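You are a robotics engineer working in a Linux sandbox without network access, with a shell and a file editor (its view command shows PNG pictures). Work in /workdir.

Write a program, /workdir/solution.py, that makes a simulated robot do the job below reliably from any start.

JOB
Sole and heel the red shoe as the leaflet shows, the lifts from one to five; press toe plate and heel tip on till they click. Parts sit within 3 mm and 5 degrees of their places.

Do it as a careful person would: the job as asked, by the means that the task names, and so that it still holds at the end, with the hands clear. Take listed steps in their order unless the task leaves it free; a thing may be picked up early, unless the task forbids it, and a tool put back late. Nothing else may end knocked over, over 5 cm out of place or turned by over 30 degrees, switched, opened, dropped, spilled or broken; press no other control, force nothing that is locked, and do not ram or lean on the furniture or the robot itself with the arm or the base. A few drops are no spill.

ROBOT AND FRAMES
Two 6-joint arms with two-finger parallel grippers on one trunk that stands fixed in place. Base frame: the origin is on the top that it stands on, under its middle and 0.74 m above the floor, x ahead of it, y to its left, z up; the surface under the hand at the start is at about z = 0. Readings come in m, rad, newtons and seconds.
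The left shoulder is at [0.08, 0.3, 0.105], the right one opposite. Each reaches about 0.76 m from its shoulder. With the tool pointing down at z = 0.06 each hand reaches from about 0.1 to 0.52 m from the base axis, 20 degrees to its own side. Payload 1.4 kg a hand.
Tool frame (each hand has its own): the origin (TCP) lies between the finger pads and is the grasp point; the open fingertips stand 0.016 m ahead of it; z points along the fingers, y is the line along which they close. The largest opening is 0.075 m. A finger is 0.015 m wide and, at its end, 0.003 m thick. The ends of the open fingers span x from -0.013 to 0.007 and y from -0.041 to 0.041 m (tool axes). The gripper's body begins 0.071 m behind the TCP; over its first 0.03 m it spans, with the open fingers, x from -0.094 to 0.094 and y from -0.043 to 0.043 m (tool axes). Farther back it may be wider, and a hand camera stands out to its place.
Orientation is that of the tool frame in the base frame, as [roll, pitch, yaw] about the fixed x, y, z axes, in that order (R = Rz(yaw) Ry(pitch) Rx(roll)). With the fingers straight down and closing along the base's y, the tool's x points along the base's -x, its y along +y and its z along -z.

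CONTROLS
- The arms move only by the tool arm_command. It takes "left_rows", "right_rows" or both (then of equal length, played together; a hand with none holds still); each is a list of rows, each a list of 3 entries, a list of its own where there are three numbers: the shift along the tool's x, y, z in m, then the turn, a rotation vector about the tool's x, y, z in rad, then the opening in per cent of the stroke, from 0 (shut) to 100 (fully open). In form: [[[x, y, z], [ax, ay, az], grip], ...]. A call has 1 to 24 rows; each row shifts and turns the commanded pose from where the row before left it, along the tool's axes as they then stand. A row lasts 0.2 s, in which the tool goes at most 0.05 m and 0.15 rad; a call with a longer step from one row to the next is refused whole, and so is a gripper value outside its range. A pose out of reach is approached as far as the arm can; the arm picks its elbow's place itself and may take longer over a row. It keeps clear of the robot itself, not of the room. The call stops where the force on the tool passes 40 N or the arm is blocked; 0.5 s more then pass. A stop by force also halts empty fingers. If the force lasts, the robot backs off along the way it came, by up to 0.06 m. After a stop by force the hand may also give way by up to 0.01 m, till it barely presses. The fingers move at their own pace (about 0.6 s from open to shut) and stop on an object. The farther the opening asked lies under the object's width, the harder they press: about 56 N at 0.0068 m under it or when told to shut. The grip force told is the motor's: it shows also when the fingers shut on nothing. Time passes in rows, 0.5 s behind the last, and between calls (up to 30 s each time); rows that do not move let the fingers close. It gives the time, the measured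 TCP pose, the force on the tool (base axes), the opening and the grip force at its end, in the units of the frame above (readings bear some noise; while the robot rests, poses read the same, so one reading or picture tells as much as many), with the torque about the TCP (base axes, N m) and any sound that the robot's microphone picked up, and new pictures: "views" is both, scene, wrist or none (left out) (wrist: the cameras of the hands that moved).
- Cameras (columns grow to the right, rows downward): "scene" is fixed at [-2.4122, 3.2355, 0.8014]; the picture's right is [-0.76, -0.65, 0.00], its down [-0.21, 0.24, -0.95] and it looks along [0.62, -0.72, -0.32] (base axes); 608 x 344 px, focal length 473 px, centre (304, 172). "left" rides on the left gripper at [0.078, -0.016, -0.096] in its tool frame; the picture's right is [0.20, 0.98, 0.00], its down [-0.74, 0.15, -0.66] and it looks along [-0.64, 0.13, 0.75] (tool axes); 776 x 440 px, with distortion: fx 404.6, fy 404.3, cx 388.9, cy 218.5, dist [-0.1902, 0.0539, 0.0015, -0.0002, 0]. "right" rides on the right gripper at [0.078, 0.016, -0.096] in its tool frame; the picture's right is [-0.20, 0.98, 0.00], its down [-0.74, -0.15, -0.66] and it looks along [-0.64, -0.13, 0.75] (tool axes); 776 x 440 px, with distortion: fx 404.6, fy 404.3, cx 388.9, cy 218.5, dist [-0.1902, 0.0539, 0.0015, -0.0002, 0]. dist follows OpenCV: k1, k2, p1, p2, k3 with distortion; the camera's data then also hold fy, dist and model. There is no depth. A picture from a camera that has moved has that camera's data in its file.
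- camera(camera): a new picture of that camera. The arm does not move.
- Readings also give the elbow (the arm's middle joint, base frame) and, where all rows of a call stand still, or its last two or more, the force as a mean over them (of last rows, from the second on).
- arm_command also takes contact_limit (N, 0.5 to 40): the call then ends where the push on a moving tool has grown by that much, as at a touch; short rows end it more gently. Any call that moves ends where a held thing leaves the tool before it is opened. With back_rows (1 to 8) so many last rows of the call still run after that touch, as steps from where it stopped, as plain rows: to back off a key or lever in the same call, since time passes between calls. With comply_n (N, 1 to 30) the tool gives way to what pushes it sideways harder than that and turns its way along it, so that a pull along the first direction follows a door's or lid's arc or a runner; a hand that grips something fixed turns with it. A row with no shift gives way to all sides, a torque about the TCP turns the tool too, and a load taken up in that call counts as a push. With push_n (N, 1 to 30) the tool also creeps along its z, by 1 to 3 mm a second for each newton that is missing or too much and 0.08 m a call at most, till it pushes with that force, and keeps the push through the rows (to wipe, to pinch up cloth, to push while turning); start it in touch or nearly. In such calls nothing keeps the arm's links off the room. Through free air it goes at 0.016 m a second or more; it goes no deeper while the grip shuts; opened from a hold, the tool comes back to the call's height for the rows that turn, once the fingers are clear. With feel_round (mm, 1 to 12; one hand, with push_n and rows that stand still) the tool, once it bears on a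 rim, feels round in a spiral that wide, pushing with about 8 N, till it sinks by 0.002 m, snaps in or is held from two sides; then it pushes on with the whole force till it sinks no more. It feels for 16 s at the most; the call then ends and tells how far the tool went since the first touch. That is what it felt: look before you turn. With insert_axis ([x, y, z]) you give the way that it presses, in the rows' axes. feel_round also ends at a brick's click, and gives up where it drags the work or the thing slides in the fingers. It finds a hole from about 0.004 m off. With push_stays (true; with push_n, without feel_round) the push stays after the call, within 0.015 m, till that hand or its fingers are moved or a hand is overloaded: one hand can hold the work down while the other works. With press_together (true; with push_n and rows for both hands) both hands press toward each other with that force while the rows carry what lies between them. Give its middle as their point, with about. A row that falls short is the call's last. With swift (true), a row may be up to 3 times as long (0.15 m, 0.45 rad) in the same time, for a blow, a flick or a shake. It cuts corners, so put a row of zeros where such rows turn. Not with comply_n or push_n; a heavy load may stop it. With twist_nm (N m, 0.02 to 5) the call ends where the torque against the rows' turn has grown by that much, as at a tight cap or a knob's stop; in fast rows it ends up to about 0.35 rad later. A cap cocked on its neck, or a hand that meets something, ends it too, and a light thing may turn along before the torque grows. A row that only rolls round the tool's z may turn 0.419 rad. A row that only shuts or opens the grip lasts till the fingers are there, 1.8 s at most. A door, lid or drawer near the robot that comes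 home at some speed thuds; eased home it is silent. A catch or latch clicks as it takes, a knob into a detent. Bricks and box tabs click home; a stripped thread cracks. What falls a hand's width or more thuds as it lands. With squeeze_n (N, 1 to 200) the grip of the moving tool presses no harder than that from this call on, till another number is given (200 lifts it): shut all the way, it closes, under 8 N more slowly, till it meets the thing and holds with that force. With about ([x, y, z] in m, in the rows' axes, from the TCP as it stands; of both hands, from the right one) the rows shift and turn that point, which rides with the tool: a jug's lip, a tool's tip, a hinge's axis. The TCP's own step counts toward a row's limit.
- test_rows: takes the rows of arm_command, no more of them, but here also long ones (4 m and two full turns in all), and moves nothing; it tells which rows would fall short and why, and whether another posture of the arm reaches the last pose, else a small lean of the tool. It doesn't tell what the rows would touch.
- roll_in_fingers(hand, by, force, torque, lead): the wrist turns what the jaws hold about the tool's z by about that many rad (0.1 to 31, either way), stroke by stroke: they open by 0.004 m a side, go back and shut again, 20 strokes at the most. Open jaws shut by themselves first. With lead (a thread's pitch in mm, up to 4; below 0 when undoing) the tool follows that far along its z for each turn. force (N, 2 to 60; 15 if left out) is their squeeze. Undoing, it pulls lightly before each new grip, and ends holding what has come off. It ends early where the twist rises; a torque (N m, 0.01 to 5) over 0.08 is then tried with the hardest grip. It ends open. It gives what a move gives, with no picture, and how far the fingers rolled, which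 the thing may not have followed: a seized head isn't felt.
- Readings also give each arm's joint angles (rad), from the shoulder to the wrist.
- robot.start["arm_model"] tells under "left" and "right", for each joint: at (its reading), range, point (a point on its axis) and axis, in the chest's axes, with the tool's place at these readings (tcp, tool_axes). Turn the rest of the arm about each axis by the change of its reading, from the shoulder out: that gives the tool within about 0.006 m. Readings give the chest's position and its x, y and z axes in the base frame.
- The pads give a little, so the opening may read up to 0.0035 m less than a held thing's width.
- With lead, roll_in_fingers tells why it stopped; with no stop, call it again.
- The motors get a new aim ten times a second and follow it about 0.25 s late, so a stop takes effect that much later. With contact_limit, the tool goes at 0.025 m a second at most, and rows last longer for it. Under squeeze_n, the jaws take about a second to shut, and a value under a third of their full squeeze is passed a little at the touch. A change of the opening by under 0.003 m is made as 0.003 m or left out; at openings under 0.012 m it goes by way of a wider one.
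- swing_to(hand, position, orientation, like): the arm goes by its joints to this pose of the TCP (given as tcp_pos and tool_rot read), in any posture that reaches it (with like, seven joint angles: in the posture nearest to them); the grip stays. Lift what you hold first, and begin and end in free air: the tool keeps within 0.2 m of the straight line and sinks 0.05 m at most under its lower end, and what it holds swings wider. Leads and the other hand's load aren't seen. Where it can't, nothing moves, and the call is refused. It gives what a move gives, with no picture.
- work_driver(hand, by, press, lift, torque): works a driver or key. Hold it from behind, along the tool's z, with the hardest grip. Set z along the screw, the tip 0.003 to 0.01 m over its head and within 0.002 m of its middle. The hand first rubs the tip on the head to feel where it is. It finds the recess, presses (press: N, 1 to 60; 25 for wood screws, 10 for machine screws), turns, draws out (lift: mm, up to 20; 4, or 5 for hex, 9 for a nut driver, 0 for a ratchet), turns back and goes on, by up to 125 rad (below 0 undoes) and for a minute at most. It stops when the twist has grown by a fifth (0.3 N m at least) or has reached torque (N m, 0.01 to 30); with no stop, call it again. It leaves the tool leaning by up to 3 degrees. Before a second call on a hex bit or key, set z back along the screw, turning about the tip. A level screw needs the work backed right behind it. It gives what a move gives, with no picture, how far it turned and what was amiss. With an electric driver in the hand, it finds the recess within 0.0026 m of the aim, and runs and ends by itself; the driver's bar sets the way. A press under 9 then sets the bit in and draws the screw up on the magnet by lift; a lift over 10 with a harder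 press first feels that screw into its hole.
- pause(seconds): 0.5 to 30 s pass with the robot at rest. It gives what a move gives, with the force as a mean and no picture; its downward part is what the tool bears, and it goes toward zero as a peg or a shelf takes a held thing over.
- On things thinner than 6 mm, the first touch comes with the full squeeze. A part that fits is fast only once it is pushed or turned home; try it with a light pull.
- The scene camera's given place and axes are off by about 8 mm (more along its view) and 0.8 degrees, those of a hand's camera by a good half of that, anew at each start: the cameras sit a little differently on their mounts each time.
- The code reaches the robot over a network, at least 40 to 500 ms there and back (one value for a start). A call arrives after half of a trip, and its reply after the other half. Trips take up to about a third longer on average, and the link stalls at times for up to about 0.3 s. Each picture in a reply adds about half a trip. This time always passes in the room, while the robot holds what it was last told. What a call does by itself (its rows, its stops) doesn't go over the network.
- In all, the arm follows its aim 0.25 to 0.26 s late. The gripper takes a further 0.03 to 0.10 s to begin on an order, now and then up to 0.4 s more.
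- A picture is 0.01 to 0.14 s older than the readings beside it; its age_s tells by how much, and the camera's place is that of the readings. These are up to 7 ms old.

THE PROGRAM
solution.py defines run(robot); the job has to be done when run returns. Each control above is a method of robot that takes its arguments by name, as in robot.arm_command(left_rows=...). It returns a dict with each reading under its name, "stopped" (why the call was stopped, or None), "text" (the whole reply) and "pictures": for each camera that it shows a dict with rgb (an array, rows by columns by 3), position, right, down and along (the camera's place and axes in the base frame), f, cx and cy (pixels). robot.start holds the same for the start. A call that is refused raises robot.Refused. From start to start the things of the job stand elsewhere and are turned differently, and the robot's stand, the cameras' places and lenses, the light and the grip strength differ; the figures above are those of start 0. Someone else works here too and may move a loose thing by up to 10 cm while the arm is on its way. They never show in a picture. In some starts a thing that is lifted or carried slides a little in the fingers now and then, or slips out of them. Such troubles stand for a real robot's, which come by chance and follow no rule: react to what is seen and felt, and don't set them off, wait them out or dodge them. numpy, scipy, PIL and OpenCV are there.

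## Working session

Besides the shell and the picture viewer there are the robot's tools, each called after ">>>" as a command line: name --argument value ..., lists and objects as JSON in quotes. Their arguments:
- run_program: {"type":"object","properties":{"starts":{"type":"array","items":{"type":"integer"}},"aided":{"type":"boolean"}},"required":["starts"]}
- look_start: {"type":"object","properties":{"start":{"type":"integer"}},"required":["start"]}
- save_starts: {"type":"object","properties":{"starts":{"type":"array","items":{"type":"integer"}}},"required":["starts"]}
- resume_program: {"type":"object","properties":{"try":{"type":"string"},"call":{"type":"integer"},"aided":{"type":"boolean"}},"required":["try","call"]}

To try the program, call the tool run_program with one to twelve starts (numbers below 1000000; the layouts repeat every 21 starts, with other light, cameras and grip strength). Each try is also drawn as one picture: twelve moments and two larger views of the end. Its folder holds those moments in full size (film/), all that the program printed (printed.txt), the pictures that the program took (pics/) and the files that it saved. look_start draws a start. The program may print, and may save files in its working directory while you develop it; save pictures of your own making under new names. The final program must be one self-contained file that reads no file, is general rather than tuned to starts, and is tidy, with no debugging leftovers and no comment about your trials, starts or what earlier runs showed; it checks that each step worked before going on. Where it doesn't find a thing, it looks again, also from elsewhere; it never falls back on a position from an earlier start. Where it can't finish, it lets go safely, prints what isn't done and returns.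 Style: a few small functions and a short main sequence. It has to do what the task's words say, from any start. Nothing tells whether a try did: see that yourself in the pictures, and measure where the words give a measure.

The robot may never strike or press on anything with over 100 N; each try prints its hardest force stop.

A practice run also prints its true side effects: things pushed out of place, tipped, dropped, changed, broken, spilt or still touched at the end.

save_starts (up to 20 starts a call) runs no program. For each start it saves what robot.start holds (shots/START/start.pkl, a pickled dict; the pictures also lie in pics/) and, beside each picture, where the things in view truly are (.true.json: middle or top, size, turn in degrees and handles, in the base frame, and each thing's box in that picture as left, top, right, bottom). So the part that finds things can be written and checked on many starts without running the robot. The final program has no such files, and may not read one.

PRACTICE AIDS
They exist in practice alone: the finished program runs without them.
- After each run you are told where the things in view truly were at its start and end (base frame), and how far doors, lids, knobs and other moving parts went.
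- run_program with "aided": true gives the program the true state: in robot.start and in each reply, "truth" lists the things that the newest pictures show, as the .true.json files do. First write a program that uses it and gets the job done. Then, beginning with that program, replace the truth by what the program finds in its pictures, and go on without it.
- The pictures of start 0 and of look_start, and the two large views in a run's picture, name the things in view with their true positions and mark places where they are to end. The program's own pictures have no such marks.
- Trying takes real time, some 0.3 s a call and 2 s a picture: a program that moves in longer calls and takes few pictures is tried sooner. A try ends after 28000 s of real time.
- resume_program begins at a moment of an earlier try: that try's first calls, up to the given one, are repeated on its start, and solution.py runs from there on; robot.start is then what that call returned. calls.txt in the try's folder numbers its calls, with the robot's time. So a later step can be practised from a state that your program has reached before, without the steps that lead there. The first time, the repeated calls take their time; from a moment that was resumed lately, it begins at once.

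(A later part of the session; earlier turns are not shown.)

View /workdir/tmp/m.png

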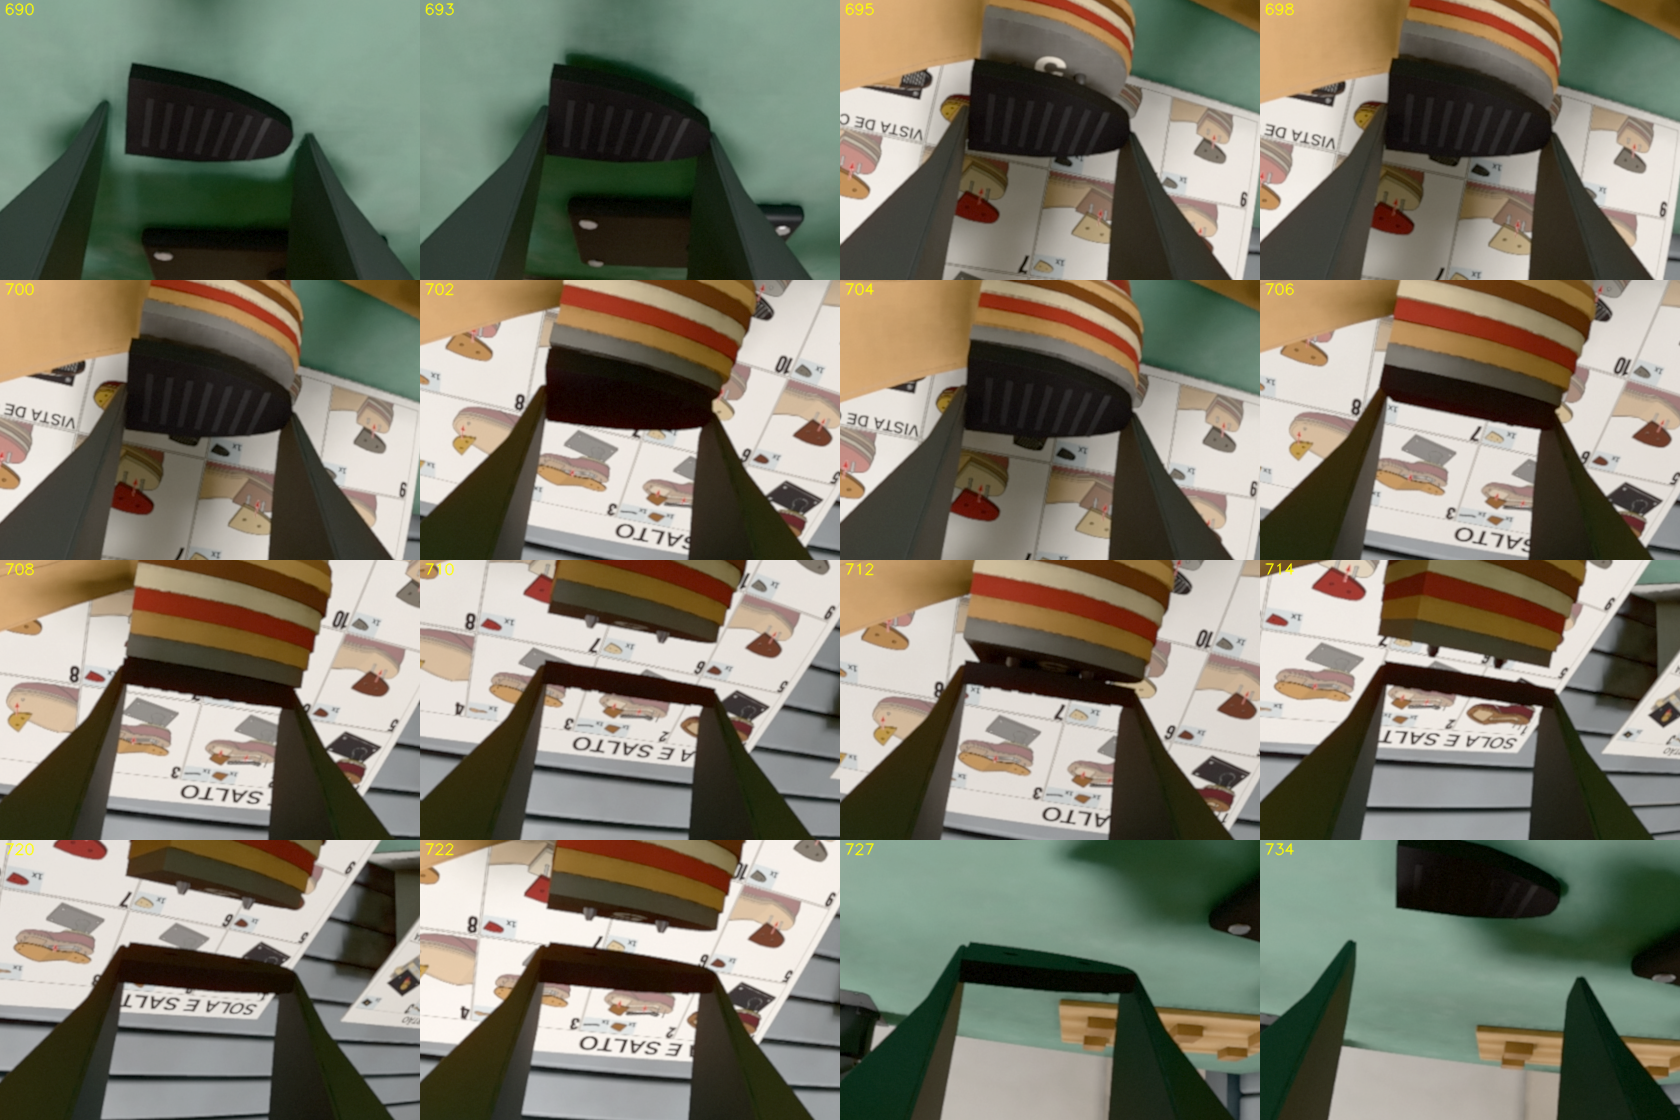

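```bash
cd /workdir; cat src/c_vision.py
```

```text
# ---------------------------------------------------------------- pictures

FOCAL, CENTRE, CANVAS = 404.6, np.array([480., 270.]), (960, 540)
LENS = np.array([[FOCAL, 0, CENTRE[0]], [0, FOCAL, CENTRE[1]], [0, 0, 1]])
LOOSE = spread(3, 3)
Fit = namedtuple("Fit", "pose support share info weakest")


def project(points):
    return FOCAL * points[..., :2] / np.maximum(points[..., 2:], 0.02) + CENTRE


def rates(T, points, normals):
    """By how many pixels the edge points of a shape at T move along their normals, for each small motion of it."""
    X = apply(T, points)
    pull = FOCAL / X[:, 2:] * np.c_[normals, -(normals * X[:, :2]).sum(1) / X[:, 2]] @ T[:3, :3]
    return np.c_[pull, np.cross(points, pull)]


def facing(T):
    """How squarely the top of a thing at T faces the camera, from -1 to 1."""
    return -unit(T[:3, 3]) @ T[:3, 2]


def pixels(image, uv):
    u, v = np.moveaxis(np.rint(uv).clip(0, np.array(CANVAS) - 1).astype(int), -1, 0)
    return image[v, u]


def suits(part, rgb):
    """How well colours suit a part, from 0 to 1."""
    red, green, blue = np.moveaxis(np.log(rgb + 10), -1, 0)
    slack = (0.12, 0.2, 0.4) + 0.25 * np.r_[np.abs(part.colour[:2]) + part.black, 0]
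    return 1 / (1 + norm((np.stack([red - green, blue - green, green], -1) - part.colour) / slack, axis=-1) ** 4 / 60)


def meet(eye, uv, height):
    """Where the rays of a camera through these pixels meet a level plane."""
    rays = np.c_[(uv - CENTRE) / FOCAL, np.ones(len(uv))] @ eye[:3, :3].T
    return eye[:3, 3] + rays * (height - eye[2, 3]) / np.minimum(rays[:, 2:], -0.01)


def distinct(moves, scores, apart, count):
    """The best moves, no two of them near each other."""
    moves, best = moves[np.argsort(-scores)[:20000]], []
    while len(moves) and len(best) < count:
        best.append(moves[0])
        moves = moves[(np.abs(moves - moves[0]) > apart).any(1)]
    return np.array(best)


def hidden(points, eye, planes, margin):
    """Which points the eye cannot see for a convex solid, given by its planes."""
    out = points @ planes[:, :3].T + planes[:, 3] - margin
    rate = (eye - points) @ planes[:, :3].T
    t = -out / np.where(np.abs(rate) < 1e-9, 1e-9, rate)
    enter = np.where(rate <= -1e-9, t, 0).max(1).clip(0)
    return enter < np.where(rate > -1e-9, t, 1).min(1).clip(None, 1)


class View:
    """An undistorted hand camera picture with its colour gradients. Poses are in the camera's frame."""

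    def __init__(self, picture):
        lens = np.array([[picture["f"], 0, picture["cx"]], [0, picture["fy"], picture["cy"]], [0, 0, 1]])
        maps = cv2.initUndistortRectifyMap(lens, np.array(picture["dist"], float), None, LENS, CANVAS, cv2.CV_32FC1)
        raw = picture["rgb"].astype(np.float32)
        self.rgb = cv2.remap(raw, *maps, cv2.INTER_CUBIC, borderMode=cv2.BORDER_REPLICATE).clip(0, 255)
        covered = cv2.remap(np.ones(raw.shape[:2], np.uint8), *maps, cv2.INTER_NEAREST)
        self.inside = cv2.erode(covered, np.ones((9, 9))) > 0
        smooth, light = cv2.GaussianBlur(self.rgb, (0, 0), 0.7), 32 * (cv2.GaussianBlur(self.rgb, (0, 0), 8) + 30)
        self.gx, self.gy = cv2.Scharr(smooth, -1, 1, 0) / light, cv2.Scharr(smooth, -1, 0, 1) / light
        self.blockers, self.maps = [], {}

    def unblocked(self, X, blockers):
        """Which points lie in the picture with nothing in front of them."""
        seen = pixels(self.inside, project(X)) & (X[:, 2] > 0.03)
        for shape, T in [*self.blockers, *blockers]:
            back = inv(T)
            for _, planes, _ in shape.solids:
                seen[seen] = ~hidden(apply(back, X[seen]), back[:3, 3], planes, 0.7 * MM)
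        return seen

    def edges(self, shape, T, blockers=()):
        """The shape's edge points in sight, and the normals of the edges in the picture."""
        eye = inv(T)[:3, 3]
        sight = unit(eye - shape.points)
        points = shape.points + shape.radii[:, None] * unit(np.cross(shape.tangents, sight))
        X = apply(T, points)
        seen = self.unblocked(X, blockers) & ((shape.walls * sight).sum(1) >= shape.slants)
        for owner, planes, _ in shape.solids:
            k = seen & (shape.owners != owner)
            seen[k] = ~hidden(points[k], eye, planes, 0.2 * MM)
        along = project(X + 1e-4 * shape.tangents @ T[:3, :3].T) - project(X)
        return points[seen], unit(along[seen] @ [[0, 1], [-1, 0]])

    def profile(self, uv, normals, reach):
        """At half-pixel steps along each normal: the strength of the nearest edge, its offset and its firmness."""
        steps = np.arange(-reach - 0.5, reach + 0.6, 0.5)
        grid = (uv[:, None] + steps[:, None] * normals[:, None]).astype(np.float32)
        gx, gy = (cv2.remap(g, grid, None, cv2.INTER_CUBIC) for g in (self.gx, self.gy))
        nx, ny = normals.T[:, :, None, None]
        power = norm(gx * nx + gy * ny, axis=2)
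        firm = (power - norm(gy * nx - gx * ny, axis=2)).clip(0)[:, 1:-1]
        a, b, c = power[:, :-2], power[:, 1:-1], power[:, 2:]
        peak = (b >= a) & (b > c) & (b > 0.3 * cv2.dilate(power, np.ones((1, 11)))[:, 1:-1])
        offsets = steps[1:-1] + (0.25 * (a - c) / np.minimum(a - 2 * b + c, -1e-9)).clip(-0.5, 0.5)
        return b, offsets, peak * firm ** 2 / (firm ** 2 + 0.03 ** 2)

    def measure(self, uv, normals, reach):
        """Offset and firmness of the best edge along each normal, nearer ones being preferred."""
        power, offsets, firm = self.profile(uv, normals, reach + 0.5)
        best = np.arange(len(uv)), (firm * power ** 0.3 * np.exp(-(offsets / reach) ** 2)).argmax(1)
        return offsets[best], firm[best]

    def refine(self, shape, T, sigma, blockers=(), prior=None, reaches=(2, 2)):
        """Pull the pose T onto the picture's edges, held softly to the prior pose."""
        prior, hold = T if prior is None else prior, np.diag(1 / sigma ** 2)
        for reach in reaches:
            points, normals = self.edges(shape, T, blockers)
            if len(points) < 15:
                return Fit(T, 0, 0, np.zeros((6, 6)), 0)
            uv = project(apply(T, points))
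            offsets, firm = self.measure(uv, normals, reach)
            target = (uv * normals).sum(1) + offsets
            for _ in range(3):
                miss, J = target - (project(apply(T, points)) * normals).sum(1), rates(T, points, normals)
                weight = 0.5 * firm / (1 + (miss / (0.3 * reach)) ** 2)
                info = J.T * weight @ J
                T = T @ exp(np.linalg.solve(info + hold, J.T @ (weight * miss) - hold @ log(inv(prior) @ T)))
        support = firm * np.exp(-(miss / 1.2) ** 2)
        flat = np.linalg.qr(J[:, [0, 1, 5]])[0]
        weakest = np.linalg.eigvalsh(flat.T * support @ flat)[0]
        return Fit(T, support.mean(), len(points) / min((shape.slants <= 0).sum(), 500), info, weakest)

    def lock(self, shape, T, doubt, blockers=()):
        """The likeliest pose of a shape that is expected at T with the covariance doubt."""
        rng, root = np.random.default_rng(0), np.linalg.cholesky(doubt)
        points, normals = self.edges(shape, T, blockers)
        if len(points) < 15:
            return T
        points, normals = points[::len(points) // 300 + 1], normals[::len(points) // 300 + 1]
        J = (rates(T, points, normals) @ root).astype(np.float32)
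        off = norm(J, axis=1).mean()
        if off > 7:
            return self.search(shape, T, rng.normal(size=(min(int(4 * off ** 2.5), 20000), 6)) @ root.T, blockers)[0].pose
        firm, moves = self.profile(project(apply(T, points)), normals, 25)[2], np.zeros((1, 6))
        for scatter, count in (1.3, 2500), (0.5, 30), (0.3, 30), (0.2, 30), (0.1, 30):
            moves = np.r_[moves, (moves[:, None] + scatter * rng.normal(size=(len(moves), count, 6))).reshape(-1, 6)]
            near = np.exp(-(np.subtract.outer(*[np.arange(101) / 2] * 2) / max(1.2, 0.3 * scatter * off)) ** 2)
            at = (2 * moves.astype(np.float32) @ J.T + 50.5).clip(0, 100).astype(np.int32)
            score = 60 * (firm @ near).clip(0, 1)[np.arange(len(J)), at].mean(1) - (moves ** 2).sum(1) / 2
            moves = moves[np.argsort(-score)[:30]]
        return T @ exp(root @ moves[0])

    def track(self, shape, T, doubt, blockers=()):
        """The fit, by this picture alone, of a shape that is expected at T with the covariance doubt."""
        return self.refine(shape, self.lock(shape, T, doubt, blockers), LOOSE, blockers)

    def check(self, shape, T, tight, wide, lead=0.08):
        """The fit of a shape that ought to be at T, and whether it plainly is elsewhere."""
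        near, far = (self.refine(shape, self.lock(shape, T, np.diag(sigma ** 2)), sigma, prior=T) for sigma in (tight, wide))
        points, normals = self.edges(shape, far.pose)
        apart = ((project(apply(far.pose, points)) - project(apply(near.pose, points))) * normals).sum(1)
        return (far, True) if far.support > near.support + lead and np.mean(apart ** 2) > 1 else (near, False)

    def response(self, blur):
        """For eight directions, how near each pixel is to an edge across that direction."""
        if not self.maps:
            self.maps[0] = []
            xx, xy, yy = ((a * b) @ np.ones(3, np.float32) for a, b in
                          [(self.gx, self.gx), (self.gx, self.gy), (self.gy, self.gy)])
            for angle in np.arange(8) * np.pi / 8:
                c, s = float(np.cos(angle)), float(np.sin(angle))
                across = (c * c * xx + 2 * c * s * xy + s * s * yy).clip(0)
                firm = (np.sqrt(across) - 1.5 * np.sqrt((xx + yy - across).clip(0))).clip(0)
                self.maps[0].append(cv2.blur(firm ** 2 / (firm ** 2 + 0.03 ** 2), (3, 3)) * self.inside)
        if blur not in self.maps:
            near = [cv2.GaussianBlur(cv2.dilate(firm, np.ones((blur, blur))), (0, 0), blur / 2) for firm in self.maps[0]]
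            clutter = cv2.blur(sum(near) / 8, (21, 21))
            self.maps[blur] = np.stack([firm - clutter for firm in near], -1)
        return self.maps[blur]

    def free(self, blockers):
        """Mask of the picture outside the blockers."""
        mask = self.inside.astype(np.uint8)
        for shape, T in [*self.blockers, *blockers]:
            for _, _, corners in shape.solids:
                outline = cv2.convexHull(project(apply(T, corners)).clip(-3000, 3000).astype(np.int32))
                cv2.fillConvexPoly(mask, outline, 0)
        return cv2.erode(mask, np.ones((7, 7))) > 0

    def scores(self, shape, T, moves, blur, free, plate, count=60):
        """How well the shape's outline lies on edges, for many moves away from the pose T. A plate must show its face."""
        if len(moves) > 4000:
            return np.concatenate([self.scores(shape, T, some, blur, free, plate, count) for some in np.array_split(moves, 4)])
        always = np.flatnonzero((shape.slants <= 0) & (shape.radii == 0))
        k = always[np.linspace(0, len(always) - 1, count).astype(int)]
        R, places = (T[:3, :3] @ Rotation.from_rotvec(moves[:, 3:]).as_matrix()).astype(np.float32), apply(T, moves[:, :3])
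        X, D = ((R.reshape(-1, 3) @ v[k].T.astype(np.float32)).reshape(-1, 3, count) for v in (shape.points, shape.tangents))
        X += places.astype(np.float32)[:, :, None]
        x, y = (X[:, i] / np.maximum(X[:, 2], 0.02) for i in (0, 1))
        way = np.rint(np.arctan2(D[:, 0] - x * D[:, 2], y * D[:, 2] - D[:, 1]) * (8 / np.pi)).astype(np.int32) & 7
        u, v = ((FOCAL * w + size / 2 + 0.5).clip(0, size - 1).astype(np.int32) for w, size in zip((x, y), CANVAS))
        at = v * CANVAS[0] + u
        seen = free.ravel()[at]
        score = (self.response(blur).ravel()[at * 8 + way] * seen).sum(1) / (0.6 * seen.sum(1) + 0.4 * count)
        return score * np.interp(-(unit(places) * R[:, :, 2]).sum(1), (0.25, 0.5, 1), (0, 0.8, 1)) if plate else score

    def search(self, shape, T, moves, blockers=(), sigma=LOOSE, keep=3, plate=False):
        """Fits of the shape, the best first, starting from many moves away from the pose T."""
        rng, free, scatter = np.random.default_rng(0), self.free(blockers), moves.std(0) + 1e-6
        centre, size = moves.mean(0), np.ptp(shape.points, axis=0).max()
        pixel = np.median(norm(apply(T, moves[:, :3]), axis=1)) / FOCAL * np.r_[1, 1, 1, [2 / size] * 3]
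        moves = distinct(moves, self.scores(shape, T, moves, 9, free, plate, 36), 14 * pixel, 20 * keep)
        for blur in (9, 5, 5, 3, 3):
            near = moves[:, None] + rng.normal(size=(len(moves), 30, 6)) * 0.6 * np.minimum(blur * pixel, scatter)
            near[:, 0] = moves
            score = self.scores(shape, T, near.reshape(-1, 6), blur, free, plate).reshape(len(moves), -1)
            moves, score = near[np.arange(len(moves)), score.argmax(1)], score.max(1)
        fits = [self.refine(shape, T @ exp(move), sigma, blockers, T @ exp(np.where(scatter > sigma, move, centre)),
                            (6, 4, 3, 2, 2))
                for move in distinct(moves, score, np.maximum(5 * pixel, scatter / 5), keep)]
        return sorted(fits, key=lambda fit: -fit.support * min(fit.share, 0.6))

    def patches(self, part, blockers):
        """Pixels all over the patches that have the part's colour."""
        small = cv2.resize(self.rgb, None, fx=1 / 3, fy=1 / 3, interpolation=cv2.INTER_AREA)
        likely = cv2.dilate(cv2.erode((suits(part, small) > 0.7).astype(np.uint8), np.ones((2, 2))), np.ones((5, 5)))
        return 6 * np.argwhere(likely[::2, ::2] & self.free(blockers)[::6, ::6])[:, ::-1]

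    def colour(self, part, T, blockers=()):
        """The colour of the part's face at T."""
        X = apply(T, np.r_[part.face, 0.9 * part.face + 0.1 * np.roll(part.face, len(part.face) // 2, 0)])
        X = X[self.unblocked(X, blockers)]
        return np.median(pixels(self.rgb, project(X)), axis=0) if len(X) > 3 else np.array([0., 255, 0])

    def markings(self, part, T):
        """How much the face at T speaks for this side of a heel part: the top has a figure or ribs between the holes."""
        if part.board is not HEEL_BOARD:
            return 0
        x, y = np.meshgrid(np.linspace(4.5, 19.5, 31), np.linspace(-7, 7, 29))
        X = apply(T, np.stack([x * MM - part.seat[0, 3], y * MM, np.full_like(x, part.thick)], -1))
        profile = np.log(cv2.remap(self.rgb, project(X).astype(np.float32), None, cv2.INTER_LINEAR).mean(2) + 5).mean(0)
        contrast = np.std(profile - np.polyval(np.polyfit(x[0], profile, 3), x[0]))
        return part.side * 0.2 * np.tanh(np.log(contrast / 0.06 + 1e-3))
```

```bash
cd /workdir; cat src/z_dev.py; cat runs/060_start117/pics/700_left.json | cut -c1-900; ls runs | tail -40 | tr '\n' ' '; df -h /workdir | tail -1
```

```text
# ================================================================ development only
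import pickle as _pickle, time as _time, traceback as _tb
np.set_printoptions(precision=2, suppress=True, linewidth=220)
def _sh():
    x = _D.world.shoe.pose[0, 3]
    return level([min((.3414, .2914), key=lambda v: abs(v - x)), .2072, .1187], -90 * DEG)
_D = SimpleNamespace(n=0, log=[], truth={}, t0=_time.process_time(), save=True, rt=0, loud=False, inject=0, rng=None, moving=False, drops=0)
def _inject(kw):
    key = next(k for k in kw if k.endswith('_rows')); rows = kw[key]
    if _D.moving and rows[0][2] == 0 and _D.moving.held and _D.drops > 0 and _D.rng.random() < _D.inject:
        k = int(_D.rng.integers(1, len(rows) + 1)); z = [0, 0, 0]; _D.drops -= 1
        kw[key] = rows[:min(k, 20)] + [r[:2] + [100] for r in rows[min(k, 20):][:1]] + [[z, z, 100], [z, z, 0]]
        _say('INJECT', _D.moving.held.name, k, len(rows))
def _md(v): return np.r_[v[:3] / MM, v[3:] / DEG].round(1)
def _tpart(x):
    n = x['name']
    if n == 'heel lift': return LIFTS[int(np.argmin(np.abs(np.array([.05, .048, .046, .043, .041]) - x['size'][1])))]
    return {'cork filler': CORK, 'leather sole': SOLE, 'rubber heel tip': HEEL_TIP, 'shank': SHANK, 'toe plate': TOE_PLATE}.get(n)
def _say(*a):
    s = f"[{_D.n} {_D.rt:.0f}s] " + ' '.join(map(str, a))
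    with open('log.txt', 'a') as h: h.write(s + '\n')
    if _D.loud: print(s)
def print(*a, _p=print):
    _p(*a)
    if not _D.loud:
        with open('log.txt', 'a') as h: h.write('>>>> ' + ' '.join(map(str, a)) + '\n')
class _Robot:
    def __init__(s, r): s.r = r; s.start = r.start; s.Refused = r.Refused; _D.log.append(('start', {}, r.start))
    def __getattr__(s, name):
        def call(**kw):
            if name == 'arm_command' and _D.inject: _inject(kw)
            rep = getattr(s.r, name)(**kw); _D.n += 1; _D.rt = rep.get('time', _D.rt)
            keep = {k: v for k, v in rep.items() if k != 'pictures'}
            keep['pictures'] = {c: {k: v for k, v in p.items() if k != 'rgb'} for c, p in rep.get('pictures', {}).items()}
            _D.log.append((name, kw, keep))
            if rep.get('truth'): _D.truth = {_tpart(x): x for x in rep['truth'] if _tpart(x)}
            odd = [l for l in rep['text'].split('\n') if not l.startswith(('stopped in', 'time', 'left_', 'right_', 'chest', 'left joints', 'right joints', 'truth', 'stops so far', 'head pan')) and 'joints allow' not in l and 'hardest press' not in l]
            if name not in ('camera', 'test_rows') and (odd or rep['stopped']): _say('   !!', str(rep['stopped'])[:75], odd)
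            return rep
        return call
def _overlay(view, items, name):
    if not _D.save: return
    im = view.rgb.astype(np.uint8)[:, :, ::-1].copy()
    for shape, T, B in items:
        keep = view.blockers; view.blockers = [b for b in keep if b[0] is not shape]
        p, n = view.edges(shape, T, B); view.blockers = keep
        if not len(p): continue
        uv = project(apply(T, p)); d, f = view.measure(uv, n, 2)
        for u, dd, ff in zip(uv, d, f):
            cv2.circle(im, tuple(np.rint(u * 16).astype(int)), 10, (0, 255, 0) if ff * np.exp(-(dd / 1.2) ** 2) > .3 else (255, 0, 255), -1, cv2.LINE_AA, 4)
    cv2.imwrite(f'o{_D.n:03d}.jpg', im, [cv2.IMWRITE_JPEG_QUALITY, 88])
def _name(world, m): return 'shoe' if m is world.shoe else next((p.name.replace(' ', '')[:5] + '~' * (p.side < 0) for p, k in world.places.items() if k is m), '?')
_look, _held, _note = World.look, World.fit_held, World.note
def _look2(world, arm):
    _D.world = world; view, fits = _look(world, arm); eye = inv(arm.camera())
    items = [(m.shape, f.pose, []) for m, f in fits.items()] + ([(arm.held.shape, inv(arm.mount) @ arm.grasp, [])] if arm.held else [])
    _overlay(view, items, '')
    s = ' '.join(f"{_name(world, m)}:{f.support:.2f}/{f.weakest:.1f}/{f.share:.1f}" for m, f in fits.items())
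    extra = ''
    if arm.held:
        p = arm.held; e = log(inv(world.shoe.pose @ p.seat) @ arm.tool() @ arm.grasp)
        if norm(e[:3]) < .07 and p.side > 0:
            extra = f" seat {_md(e)}"
            if p in _D.truth: extra += f" T{_terr(p)}"
    _say('  look', arm.hand[0], s, 'loc', _md(log(arm.local))[:3], 'F', arm.force, extra)
    return view, fits
def _terr(p):
    _SH = _sh(); x = _D.truth[p]; P = apply(_SH @ p.seat, p.shape.points); m = (P.min(0) + P.max(0)) / 2; d = _SH[:3, :3].T @ (np.array(x['centre']) - m)
    return f"{(d / MM).round(1)} yaw {x['yaw'] + 90:.0f} tilt {x.get('tilt')}"
def _held2(world, view, arm):
    g = arm.grasp; p = arm.held
    try: _held(world, view, arm)
    except Missed:
        _overlay(view, [(p.shape, inv(arm.mount) @ g, [])], ''); _say('  held LOST width', arm.width); raise
    view.blockers.pop(); f = view.refine(p.shape, inv(arm.mount) @ arm.grasp, spread(.01, .01), reaches=(2,)); view.blockers.append((p.shape, f.pose))
    d = _md(log(inv(g) @ arm.grasp))
    if np.abs(d).max() > .25 or f.support < .6: _say(f'  held {f.support:.2f}/{f.share:.1f} moved', d, 'w', arm.width)
World.look, World.fit_held = _look2, _held2
class _P(_pickle.Pickler):
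    def persistent_id(s, o):
        if isinstance(o, _Robot): return ('robot', 0)
        if isinstance(o, Part): return ('part', (PARTS + [p.other for p in PARTS]).index(o))
        if isinstance(o, type) and globals().get(o.__name__) is o: return ('cls', o.__name__)
def _snap(world, f):
    with open(f, 'wb') as h: _P(h, 4).dump(world)
def _load(robot, data):
    import io
    class U(_pickle.Unpickler):
        def persistent_load(s, k): return robot if k[0] == 'robot' else (PARTS + [p.other for p in PARTS])[k[1]] if k[0] == 'part' else globals()[k[1]]
    w = U(io.BytesIO(data)).load()
    if not hasattr(w, 'stock'): w.stock = [p for p in w.loose if p in w.places]
    return w
def _trace(name, show=None):
    f = globals()[name]
    def g(world, *a, **k):
        if name in ('insert', 'pick', 'fit_part') and _D.save: _snap(world, f'state_{_D.n}_{name}.pkl')
        _say(name, *[getattr(x, 'name', getattr(x, 'hand', '')) + '~' * (getattr(x, 'side', 1) < 0) for x in a])
        r = f(world, *a, **k)
        if show: show(world, a, r)
        return r
    globals()[name] = g
def _ins(world, a, r):
    p = a[0]
    _say('  inspected', p.name, r, _md(log(inv(world.seat(p)) @ world.places[p].pose)), _terr(p) if p in _D.truth else '')
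for _n in 'calibrate fit_part seek pick set_down turn_over insert let_go recover rake'.split(): _trace(_n)
for _n in 'confirm thread lower sweep advance'.split(): _trace(_n, lambda w, a, r, n=_n: _say('  ', n, '->', r))
_trace('inspect', _ins)
_trace('choose_berth', lambda w, a, r: _say('  berth', _md(log(r @ a[0].grasp))))
_trace('choose_grip', lambda w, a, r: _say('  NO GRIP', _md(log(w.places[a[0]].pose))) if not r else _say('  grip', r[0].hand, 'tilt', round(180 - tilt(r[1].pose) / DEG), _md(log(r[1].hold)), r[2:], 'at', _md(log(w.places[a[0]].pose))))
_trace('choose_stroke', lambda w, a, r: _say('  stroke', r[0].hand, 'tilt', round(180 - tilt(r[1]) / DEG), r[1][:3, 3], r[2]))
_check = View.check
def _check2(view, shape, T, tight, wide, *a):
    fit, moved = _check(view, shape, T, tight, wide, *a)
    _D.fit = fit
    if moved or not view.blockers[0][0] or fit.support < .6 or _D.insp: _say(f'    check {fit.support:.2f}/{fit.share:.1f}', moved, _md(log(inv(T) @ fit.pose)))
    if _D.insp: _overlay(view, [(shape, fit.pose, [])], '')
    return fit, moved
View.check = _check2
_D.insp = False
_inspect = inspect
def inspect(world, part):
    _D.insp = True
    try: return _inspect(world, part)
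    finally: _D.insp = False
_swing = Arm.swing
def _swing2(arm, *a, **k):
    _D.moving = arm
    try: return _swing(arm, *a, **k)
    finally: _D.moving = False
Arm.swing = _swing2
_seek = seek
def seek(world, part):
    r = _seek(world, part); x = _D.truth.get(part, {})
    _say('  FOUND', part.name, r.side, _md(log(world.places[r].pose)), 'truth', x.get('centre'), x.get('tilt'))
    return r
_run = run
def run(robot):
    try: _run(_Robot(robot))
    except Exception: _tb.print_exc(); print(_tb.format_exc())
    finally:
        print('cpu', round(_time.process_time() - _D.t0))
        if _D.save: _pickle.dump(_D.log, open('log.pkl', 'wb'))
{"position": [0.2382, 0.1749, 0.2547], "right": [-0.1728, 0.9801, -0.0975], "down": [0.4977, 0.1724, 0.8501], "along": [0.85, 0.0984, -0.5176], "f": 404.6, "cx": 388.9, "cy": 218.5, "fy": 404.3, "dist": [-0.1902, 0.0539, 0.0015, -0.0002, 0], "model": "radial", "age_s": 0.036}
047_start95 048_start73 049_start94 050_start94 051_start68 052_start94 053_start100 053_start101 053_start96 053_start97 053_start98 053_start99 054_start99 055_start99 056_start102 056_start103 056_start105 056_start106 056_start107 056_start108 057_start105 058_start107 059_start109 059_start110 059_start111 059_start112 059_start113 059_start114 059_start115 059_start116 060_start104 060_start117 060_start118 060_start119 060_start120 060_start121 060_start122 060_start123 060_start124 060_start126 /dev/vda        252G  9.9G   72G  13% /
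```

```bash
cd /workdir; cat src/b_shape.py | cut -c1-170
```

```text
# ---------------------------------------------------------------- shapes

class Shape:
    """Edge points and convex solids of a thing. It is drawn in mm and kept in m."""

    def __init__(self):
        self.points, self.tangents, self.walls = np.zeros((3, 0, 3))
        self.radii, self.slants, self.owners, self.solids = np.zeros(0), np.zeros(0), np.zeros(0, int), []

    def line(self, corners, wall=0, slant=0.2, radius=0., gap=2., owner=0):
        """Edges through the corners. With a wall (1: right, -1: left) they show only while it faces the eye by slant."""
        corners = np.array(corners, float) * MM
        for a, b in zip(corners, corners[1:]):
            n = max(1, round(norm(b - a) / MM / gap))
            self.points = np.r_[self.points, a + (np.arange(n)[:, None] + 0.5) / n * (b - a)]
            self.tangents = np.r_[self.tangents, [unit(b - a)] * n]
            self.walls = np.r_[self.walls, [wall * unit(np.cross(b - a, [0, 0, 1]))] * n]
            self.radii = np.r_[self.radii, [radius * MM] * n]
            self.slants = np.r_[self.slants, [slant * abs(wall)] * n]
            self.owners = np.r_[self.owners, [owner] * n]
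        return self

    def ring(self, x, y, z, radius, owner=0):
        angles = np.linspace(0, 2 * np.pi, 13)
        return self.line([(x + radius * np.cos(a), y + radius * np.sin(a), z) for a in angles], gap=9, owner=owner)

    def solid(self, corners):
        corners = np.array(corners, float) * MM
        self.solids.append((0, np.unique(ConvexHull(corners).equations.round(5), axis=0), corners))
        return self

    def add(self, other, T):
        """Take in another shape that stands at T."""
        first = 1 + self.owners.max(initial=-1)
        self.points = np.r_[self.points, apply(T, other.points)]
        self.tangents = np.r_[self.tangents, other.tangents @ T[:3, :3].T]
        self.walls = np.r_[self.walls, other.walls @ T[:3, :3].T]
        self.radii, self.slants = np.r_[self.radii, other.radii], np.r_[self.slants, other.slants]
        self.owners = np.r_[self.owners, other.owners + first]
        self.solids += [(owner + first, planes @ inv(T), apply(T, corners)) for owner, planes, corners in other.solids]
        return self

    def distances(self, points):
        """About how far each of the points is from the solids."""
        return np.min([(points @ planes[:, :3].T + planes[:, 3]).max(1) for _, planes, _ in self.solids], axis=0)


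# The shoe's frame: the origin is the foot of the rear heel pin, x points to the toe, z up.
BENDS, SHOE_HEIGHT, BLOCK_HEIGHT, BOARD_HEIGHT = (42.1, 114), 118.7 * MM, 20 * MM, 8 * MM
HEEL_PINS, TOE_PINS = [(0, 0), (24, 0)], [(189.2, 4.6), (189.2, -16.5)]
WELT = [(-22.2, -0.6), (-21.8, -5.3), (-20.9, -10), (-15.7, -15), (-7.1, -18.8), (1.9, -21.3), (11.5, -23.4),
        (23.7, -24.4), (38.4, -25), (62.4, -24.7), (74.8, -27.3), (102.1, -34.5), (121, -38.9), (136, -41.1),
        (148, -40.3), (161.9, -38.7), (174.2, -36.4), (187.9, -31.4), (197.3, -26.5), (202.9, -21.5), (205.7, -15.9),
        (206.5, -6.4), (205.6, 3.1), (202.5, 9.2), (195.9, 15.7), (184.6, 22.1), (173, 27.5), (160.6, 31.1),
        (148.5, 33.9), (135.7, 36.3), (120.5, 35.9), (104, 34.1), (89.5, 32.1), (62.5, 27.7), (38.2, 26.5),
        (23.7, 25.2), (11.5, 23.4), (1.9, 20.8), (-6.4, 17.9), (-14, 14.3), (-19, 10.4), (-21.3, 6.5)]
POCKET = [(128.8, -26.8), (131.8, -29.7), (145.8, -29.2), (160, -27.6), (170.8, -25.6), (179.4, -22.7), (181.4, -20.7),
          (181.4, 10.6), (180, 13.1), (171, 17.4), (160.4, 20.7), (146.4, 24), (134.8, 26.2), (131.1, 25.6),
          (128.9, 23.4)]
TOE = [(181.1, -32.2), (189.6, -28.7), (196.7, -24.8), (201.5, -20.5), (204.2, -15.5), (205, -6.2), (204.1, 2.8),
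       (201.4, 8.2), (194.3, 14.9), (181.2, 22.3)]
HEEL = [(0.005, 0.06), (0.019, 0.274), (0.06, 0.421), (0.137, 0.568), (0.252, 0.708), (0.396, 0.838), (0.538, 0.937),
        (0.747, 0.984), (1, 1)]


def rise(x):
    """The height of the welt along the shoe."""
    return np.interp(x, BENDS, (0, 33.9))


def draped(outline, height, side=1):
    """A closed outline laid over the welt at a height, with corners at its bends; upside down for side -1."""
    outline, corners = np.array(outline, float), []
    for a, b in zip(outline, np.roll(outline, -1, 0)):
        cuts = sorted((x - a[0]) / (b[0] - a[0]) for x in BENDS if (a[0] - x) * (b[0] - x) < 0)
        corners += [a + t * (b - a) for t in [0, *cuts]]
    corners = np.array(corners + corners[:1])
    return np.c_[corners, side * rise(corners[:, 0]) + height]


def sections(corners):
    """The corners of the heel, the waist and the forepart."""
    limits = (-np.inf, *BENDS, np.inf)
    parts = [corners[(corners[:, 0] > a - 1e-6) & (corners[:, 0] < b + 1e-6)] for a, b in zip(limits, limits[1:])]
    return [part for part in parts if len(part) > 2]


def strip(x0, x1, half, r):
    """The outline of a strip with rounded corners."""
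    centres = [(x1 - r, half - r), (x0 + r, half - r), (x0 + r, r - half), (x1 - r, r - half)]
    return [(x + r * np.cos(a), y + r * np.sin(a)) for k, (x, y) in enumerate(centres)
            for a in (np.arange(4) * 30 + k * 90) * DEG]


def inset(outline, by):
    outline = np.array(outline)
    inward = unit(np.roll(outline, -1, 0) - outline) @ [[0, 1], [-1, 0]]
    both = inward + np.roll(inward, 1, 0)
    return outline + by * both / (both * inward).sum(1, keepdims=True)


def footings(points):
    """The directions of the edges on which a flat thing with these points can stand."""
    ways = np.c_[np.cos(np.arange(360) * DEG), np.sin(np.arange(360) * DEG)]
    heights = ((points - points.mean(0)) @ ways.T).max(0)
    lowest = np.min([np.roll(heights, k) for k in range(-25, 26)], axis=0)
    return ways[(heights == lowest) & (heights < 2 * heights.min())]


def heel_outline(back, half):
    side = np.array(HEEL) * (38 - back, half) + (back, 0)
    return np.r_[side * (1, -1), side[::-1]]


def boxes(*spans):
    """A shape of boxes, each given by its spans along x, y and z."""
    shape = Shape()
    for span in spans:
        shape.solid(list(product(*span)))
    return shape


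def shoe_shape():
    shape, welt = boxes(((-6, 120), (-43, 40), (-119, -108))), draped(WELT, 0)
    shape.line(welt).line(welt - (0, 0, 3.85), wall=1)
    for hollow in strip(15, 123.9, 8.8, 4.6), POCKET:
        shape.line(draped(hollow, 0)).line(draped(hollow, -3.8), wall=-1)
    for (pins, foot, top, radius), side in product([(HEEL_PINS, 4, 36, 1.95), (TOE_PINS, 37, 41, 1.45)], (1, -1)):
        for x, y in pins:
            shape.line([(x, y, foot), (x, y, top)], radius=radius * side, owner=1)
    for x, y in product((3.9, 110.1), (-32.5, 29.5)):
        shape.ring(x, y, -106.8, 4.95, owner=2)
    for top in sections(welt - (0, 0, 1)):
        shape.solid(np.r_[top, np.c_[top[:, :2], np.interp(top[:, 0], (80, 150, 208), (-62, -15, 12))]])
    return shape.solid([(30 + 20 * np.cos(a), 20 * np.sin(a), z) for a, z in product(range(6), (-60, -103))])


PINS = boxes(((-2, 2), (-2, 2), (0, 39)), ((22, 26), (-2, 2), (0, 39)))
TRUNK = boxes(((-55, 55), (-55, 55), (0, 80)), ((-25, 25), (-25, 25), (0, 600)),
              *[((60 - x, 60 + x), (side - y, side + y), (0, z))
                for side in (-300, 300) for x, y, z in [(48, 45, 135), (38, 100, 15)]])
BACKDROP = Shape().solid([(x, y, z) for (x, z), y in product([(445, 0), (580, 270), (750, 0)], (-20, 900))])
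SOLE_BOARD = boxes(((-130, 130), (-115, 115), (0, 8)), ((-100, -60), (43, 77), (0, 20)), ((34, 84), (39, 80), (0, 54)),
                   ((-103, -90), (-67, -33), (0, 20)), ((-7, -1), (-67, -33), (0, 54)), ((38, 64), (-63, -37), (0, 20)),
                   ((104, 118), (-64, -36), (0, 20)))
HEEL_BOARD = boxes(((-88, 88), (-125, 125), (0, 8)),
                   *[((x - 17, x + 17), (y - 13, y + 13), (0, 20)) for x, y in product((-46, 46), (-85, 0, 85))])


def finger_shape(width):
    """The outlines of the fingers and the solids of the gripper, in the tool's frame."""
    shape, half = Shape(), width / MM / 2
    for side in 1, -1:
        def place(corners):
            return [(x, side * (y + half), z) for x, y, z in corners]
        shape.line(place([(7.2, 20.6, -42.4), (7.1, 7.62, -11), (7, 2.82, 16.05), (7, 0, 16.05), (-3.8, 0, 16),
                          (-16.9, 0.07, 1.8), (-50.8, 2.45, -35.2)]), gap=1.5)
        tip, waist, root = ([(x, y, z) for x, y in product((7, back), sides)] for back, sides, z in
                            [(-3.8, (0, 2.8), 16), (-28.6, (1, 7.6), -11), (-66, (2, 24), -50)])
        shape.solid(place(tip + waist)).solid(place(waist + root)).solid(place(product((7, -94), (2, 25), (-48, -62))))
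        shape.solid(place(product((-5, 9), (-half - 25, 27), (-80, -64))))
    return shape.solid(list(product((-94, 7), (-45, 45), (-100, -71))))


@lru_cache
def hand_points(width):
    """Points all over the hand with its motor and camera, in the tool's frame, and the room that each one needs."""
    body = boxes(((-94, 12), (-45, 45), (-100, -62)), ((-75, 28), (-28, 28), (-190, -100)),
                 ((60, 100), (-38, 38), (-130, -84)))
    solids = finger_shape(width).solids[:-1] + body.solids
    points = np.concatenate([np.linspace(a, b, 13) for _, _, corners in solids for a, b in combinations(corners, 2)])
    cells = (points / np.where(points[:, 2:] > 0, 0.002, 0.009)).round()
    points = points[np.unique(np.c_[cells, points[:, 2] > 0], axis=0, return_index=True)[1]]
    return points, np.interp(points[:, 2], (-0.05, 0.005), (0.005, 0.0015))


Grip = namedtuple("Grip", "pose hold width")


class Part:
    """A part of the kit. Its frame lies on its underside, at the first of its holds.

    floor: the height of the underside over the welt once it is seated.
    holds: places in the shoe's frame where it can be pinched, and whether across the shoe. It is set by the first.
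    entry, rim: how far over its seat it meets its pins, and then a rim or further pins.
    colour: the logarithms of red over green, blue over green, and green.
    home: its board and its place on that.
    other: the same part lying the other way up. The side of the one on its face is -1.
    """

    def __init__(self, name, outline, thick, floor, holes, holds, entry, rim, colour, home, clicks=False, other=None):
        self.name, self.colour, self.clicks, self.across = name, np.array(colour), clicks, holds[0][2]
        self.thick, self.floor, self.entry, self.rim = thick * MM, floor * MM, entry * MM, rim * MM
        self.side, self.black = -1 if other else 1, colour[2] < 3.3

        def underside(x, y):
            return np.array([x, y, self.side * rise(x) + floor]) * MM

        self.seat, self.spare = pose(underside(*holds[0][:2])), (1.8 if clicks else 1.3) * MM
        shape, top = Shape(), draped(outline, floor + thick, self.side)
        shape.line(top, wall=-1 if self.black else 0, slant=-0.2).line(top - (0, 0, thick), wall=1)
        for x, y in holes:
            shape.ring(x, y, underside(x, y)[2] / MM + thick, 2.15 if clicks else 2.5)
        for corners in sections(top):
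            shape.solid(np.r_[corners, corners - (0, 0, thick)])
        self.shape = Shape().add(shape, inv(self.seat))
        self.face = apply(inv(self.seat), draped(inset(outline, 3), floor + thick, self.side) * MM)
        self.pins = np.array([underside(x, y) - self.seat[:3, 3] for x, y in holes]).reshape(-1, 3)
        self.foot, self.radius = -self.shape.points[:, 2].min(), norm(self.shape.points, axis=1).max()
        heel, toe = top[:, 0].min(), top[:, 0].max()
        self.lying = self.resting(0, np.arctan((rise(toe) - rise(heel)) / (heel - BENDS[1] if other else toe - BENDS[0])))
        self.standing = [self.resting(-y * np.pi / 2, x * np.pi / 2) for x, y in footings(self.shape.points[:, :2])]
        self.board, self.home = home[0], pose((home[1] * MM, home[2] * MM, BLOCK_HEIGHT + self.foot))
        self.holds = [self.pinch(inv(self.seat) @ level(underside(x, y), np.pi if across else np.pi / 2))
                      for x, y, across in holds]
        self.other = other or Part(name, np.array(outline)[::-1] * (1, -1), thick, -floor - thick, [(x, -y) for x, y in holes],
                                   [(x, -y, across) for x, y, across in holds], entry, rim, colour, home, clicks, self)

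    def resting(self, roll, pitch):
        """Its pose on the table when it is tipped by these angles."""
        T = pose(turn=(roll, pitch, 0))
        return up(-apply(T, self.shape.points)[:, 2].min()) @ T

    def overturned(self):
        """Where the frame of its other side lies."""
        return inv(self.seat) @ pose(turn=(np.pi, 0, 0)) @ self.other.seat

    def pinch(self, frame):
        """Centre a frame between fingers that close along its y; give it with the width there."""
        points = apply(inv(frame), self.shape.points)
        sides = points[np.abs(points[:, 0]) < 5 * MM, 1]
        return frame @ pose((0, (sides.min() + sides.max()) / 2, 0)), np.ptp(sides)

    def pointed(self, hold):
        """Whether a hold is by sharp corners, which need a deep bite."""
        return self.name == "toe plate" and hold > 0

    def grip(self, lean, cant=0, hold=0, turn=0):
        """The tool's pose in the part's frame. As a rule the fingers' lower corners end just above the underside."""
        (frame, width), spare = self.holds[hold], -3 * MM if self.pointed(hold) else self.spare
        corner = np.array([np.interp(lean, (-0.25, 0.25), (-2, 5)), 0, 16]) * MM
        T = frame @ level((0, 0, 0), turn) @ pose(turn=(cant, 0, 0)) @ pointing(0, lean) @ pose(-corner)
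        x, _, z = apply(self.seat @ T, np.array([(7, 0, 16), (-3.8, 0, 16)]) * MM).T
        over = z - self.side * rise(x / MM) * MM - self.floor
        return Grip(up(spare - over.min() - abs(np.tan(cant)) * width / 2) @ T, frame, width)

    def setting_grips(self):
        """The grips in which it can be set, the best first."""
        return [self.grip((-lean if self.across else lean) * DEG) for lean in (15, 18, 21, 24, 28, 32, 12)]


def heel_part(name, back, half, thick, floor, holes, colour, home):
    holds = [((38 + back) / 2, 0, False), (30, 0, True), (17, 0, True)]
    return Part(name, heel_outline(back, half), thick, floor, holes, holds, 39.3 - floor, 2, colour, (HEEL_BOARD, *home),
                clicks=not holes)


SHANK = Part("shank", strip(16.1, 122.8, 8, 3.8), 3.45, -3.8, HEEL_PINS[1:], [(58, 0, True), (90, 0, True), (33, 0, True)],
             43.1, 3.8, (-0.03, 0.04, 4.95), (SOLE_BOARD, -65.3, -49.6))
CORK = Part("cork filler", inset(POCKET, 1.2), 3.65, -3.8, [], [(155, -3, False), (142, -2, True)],
            3.8, 3.8, (0.39, -0.56, 4.6), (SOLE_BOARD, 52.5, -49.3))
SOLE = Part("sole", inset(WELT, -0.5), 4.87, 0.15, HEEL_PINS + TOE_PINS, [(58, 1.2, True), (33, 0.6, True), (86, 0, True)],
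            39.2, 8, (0.27, -0.4, 5.05), (SOLE_BOARD, -35, 63.4))
TOE_PLATE = Part("toe plate", TOE, 4.05, 5.15, TOE_PINS, [(193, -6, False), (182, -5, True)],
                 4, 0, (0.26, -1.4, 4.55), (SOLE_BOARD, 112.8, -49.6), clicks=True)
LIFTS = [heel_part("lift 1", -23, 25, 5.9, 5.15, HEEL_PINS, (0.63, -0.56, 3.9), (42.3, 0)),
         heel_part("lift 2", -21.7, 23.8, 5.9, 11.15, HEEL_PINS, (0.1, -0.19, 5.26), (-49.3, -85.5)),
         heel_part("lift 3", -20.5, 22.6, 5.9, 17.2, HEEL_PINS, (1.24, -0.17, 3.75), (-49.6, 85)),
         heel_part("lift 4", -19.4, 21.65, 5.9, 23.2, HEEL_PINS, (0.32, -0.49, 4.88), (43.3, -85.3)),
         heel_part("lift 5", -18.1, 20.4, 5.9, 29.25, HEEL_PINS, (0.02, -0.02, 4.7), (-48.6, 0))]
HEEL_TIP = heel_part("heel tip", -17.1, 19.2, 6.35, 35.4, [], (0.06, 0.1, 2.95), (44, 85.2))
HEEL_PARTS = [*LIFTS, HEEL_TIP]
PARTS = [SHANK, CORK, SOLE, TOE_PLATE, *HEEL_PARTS]
```

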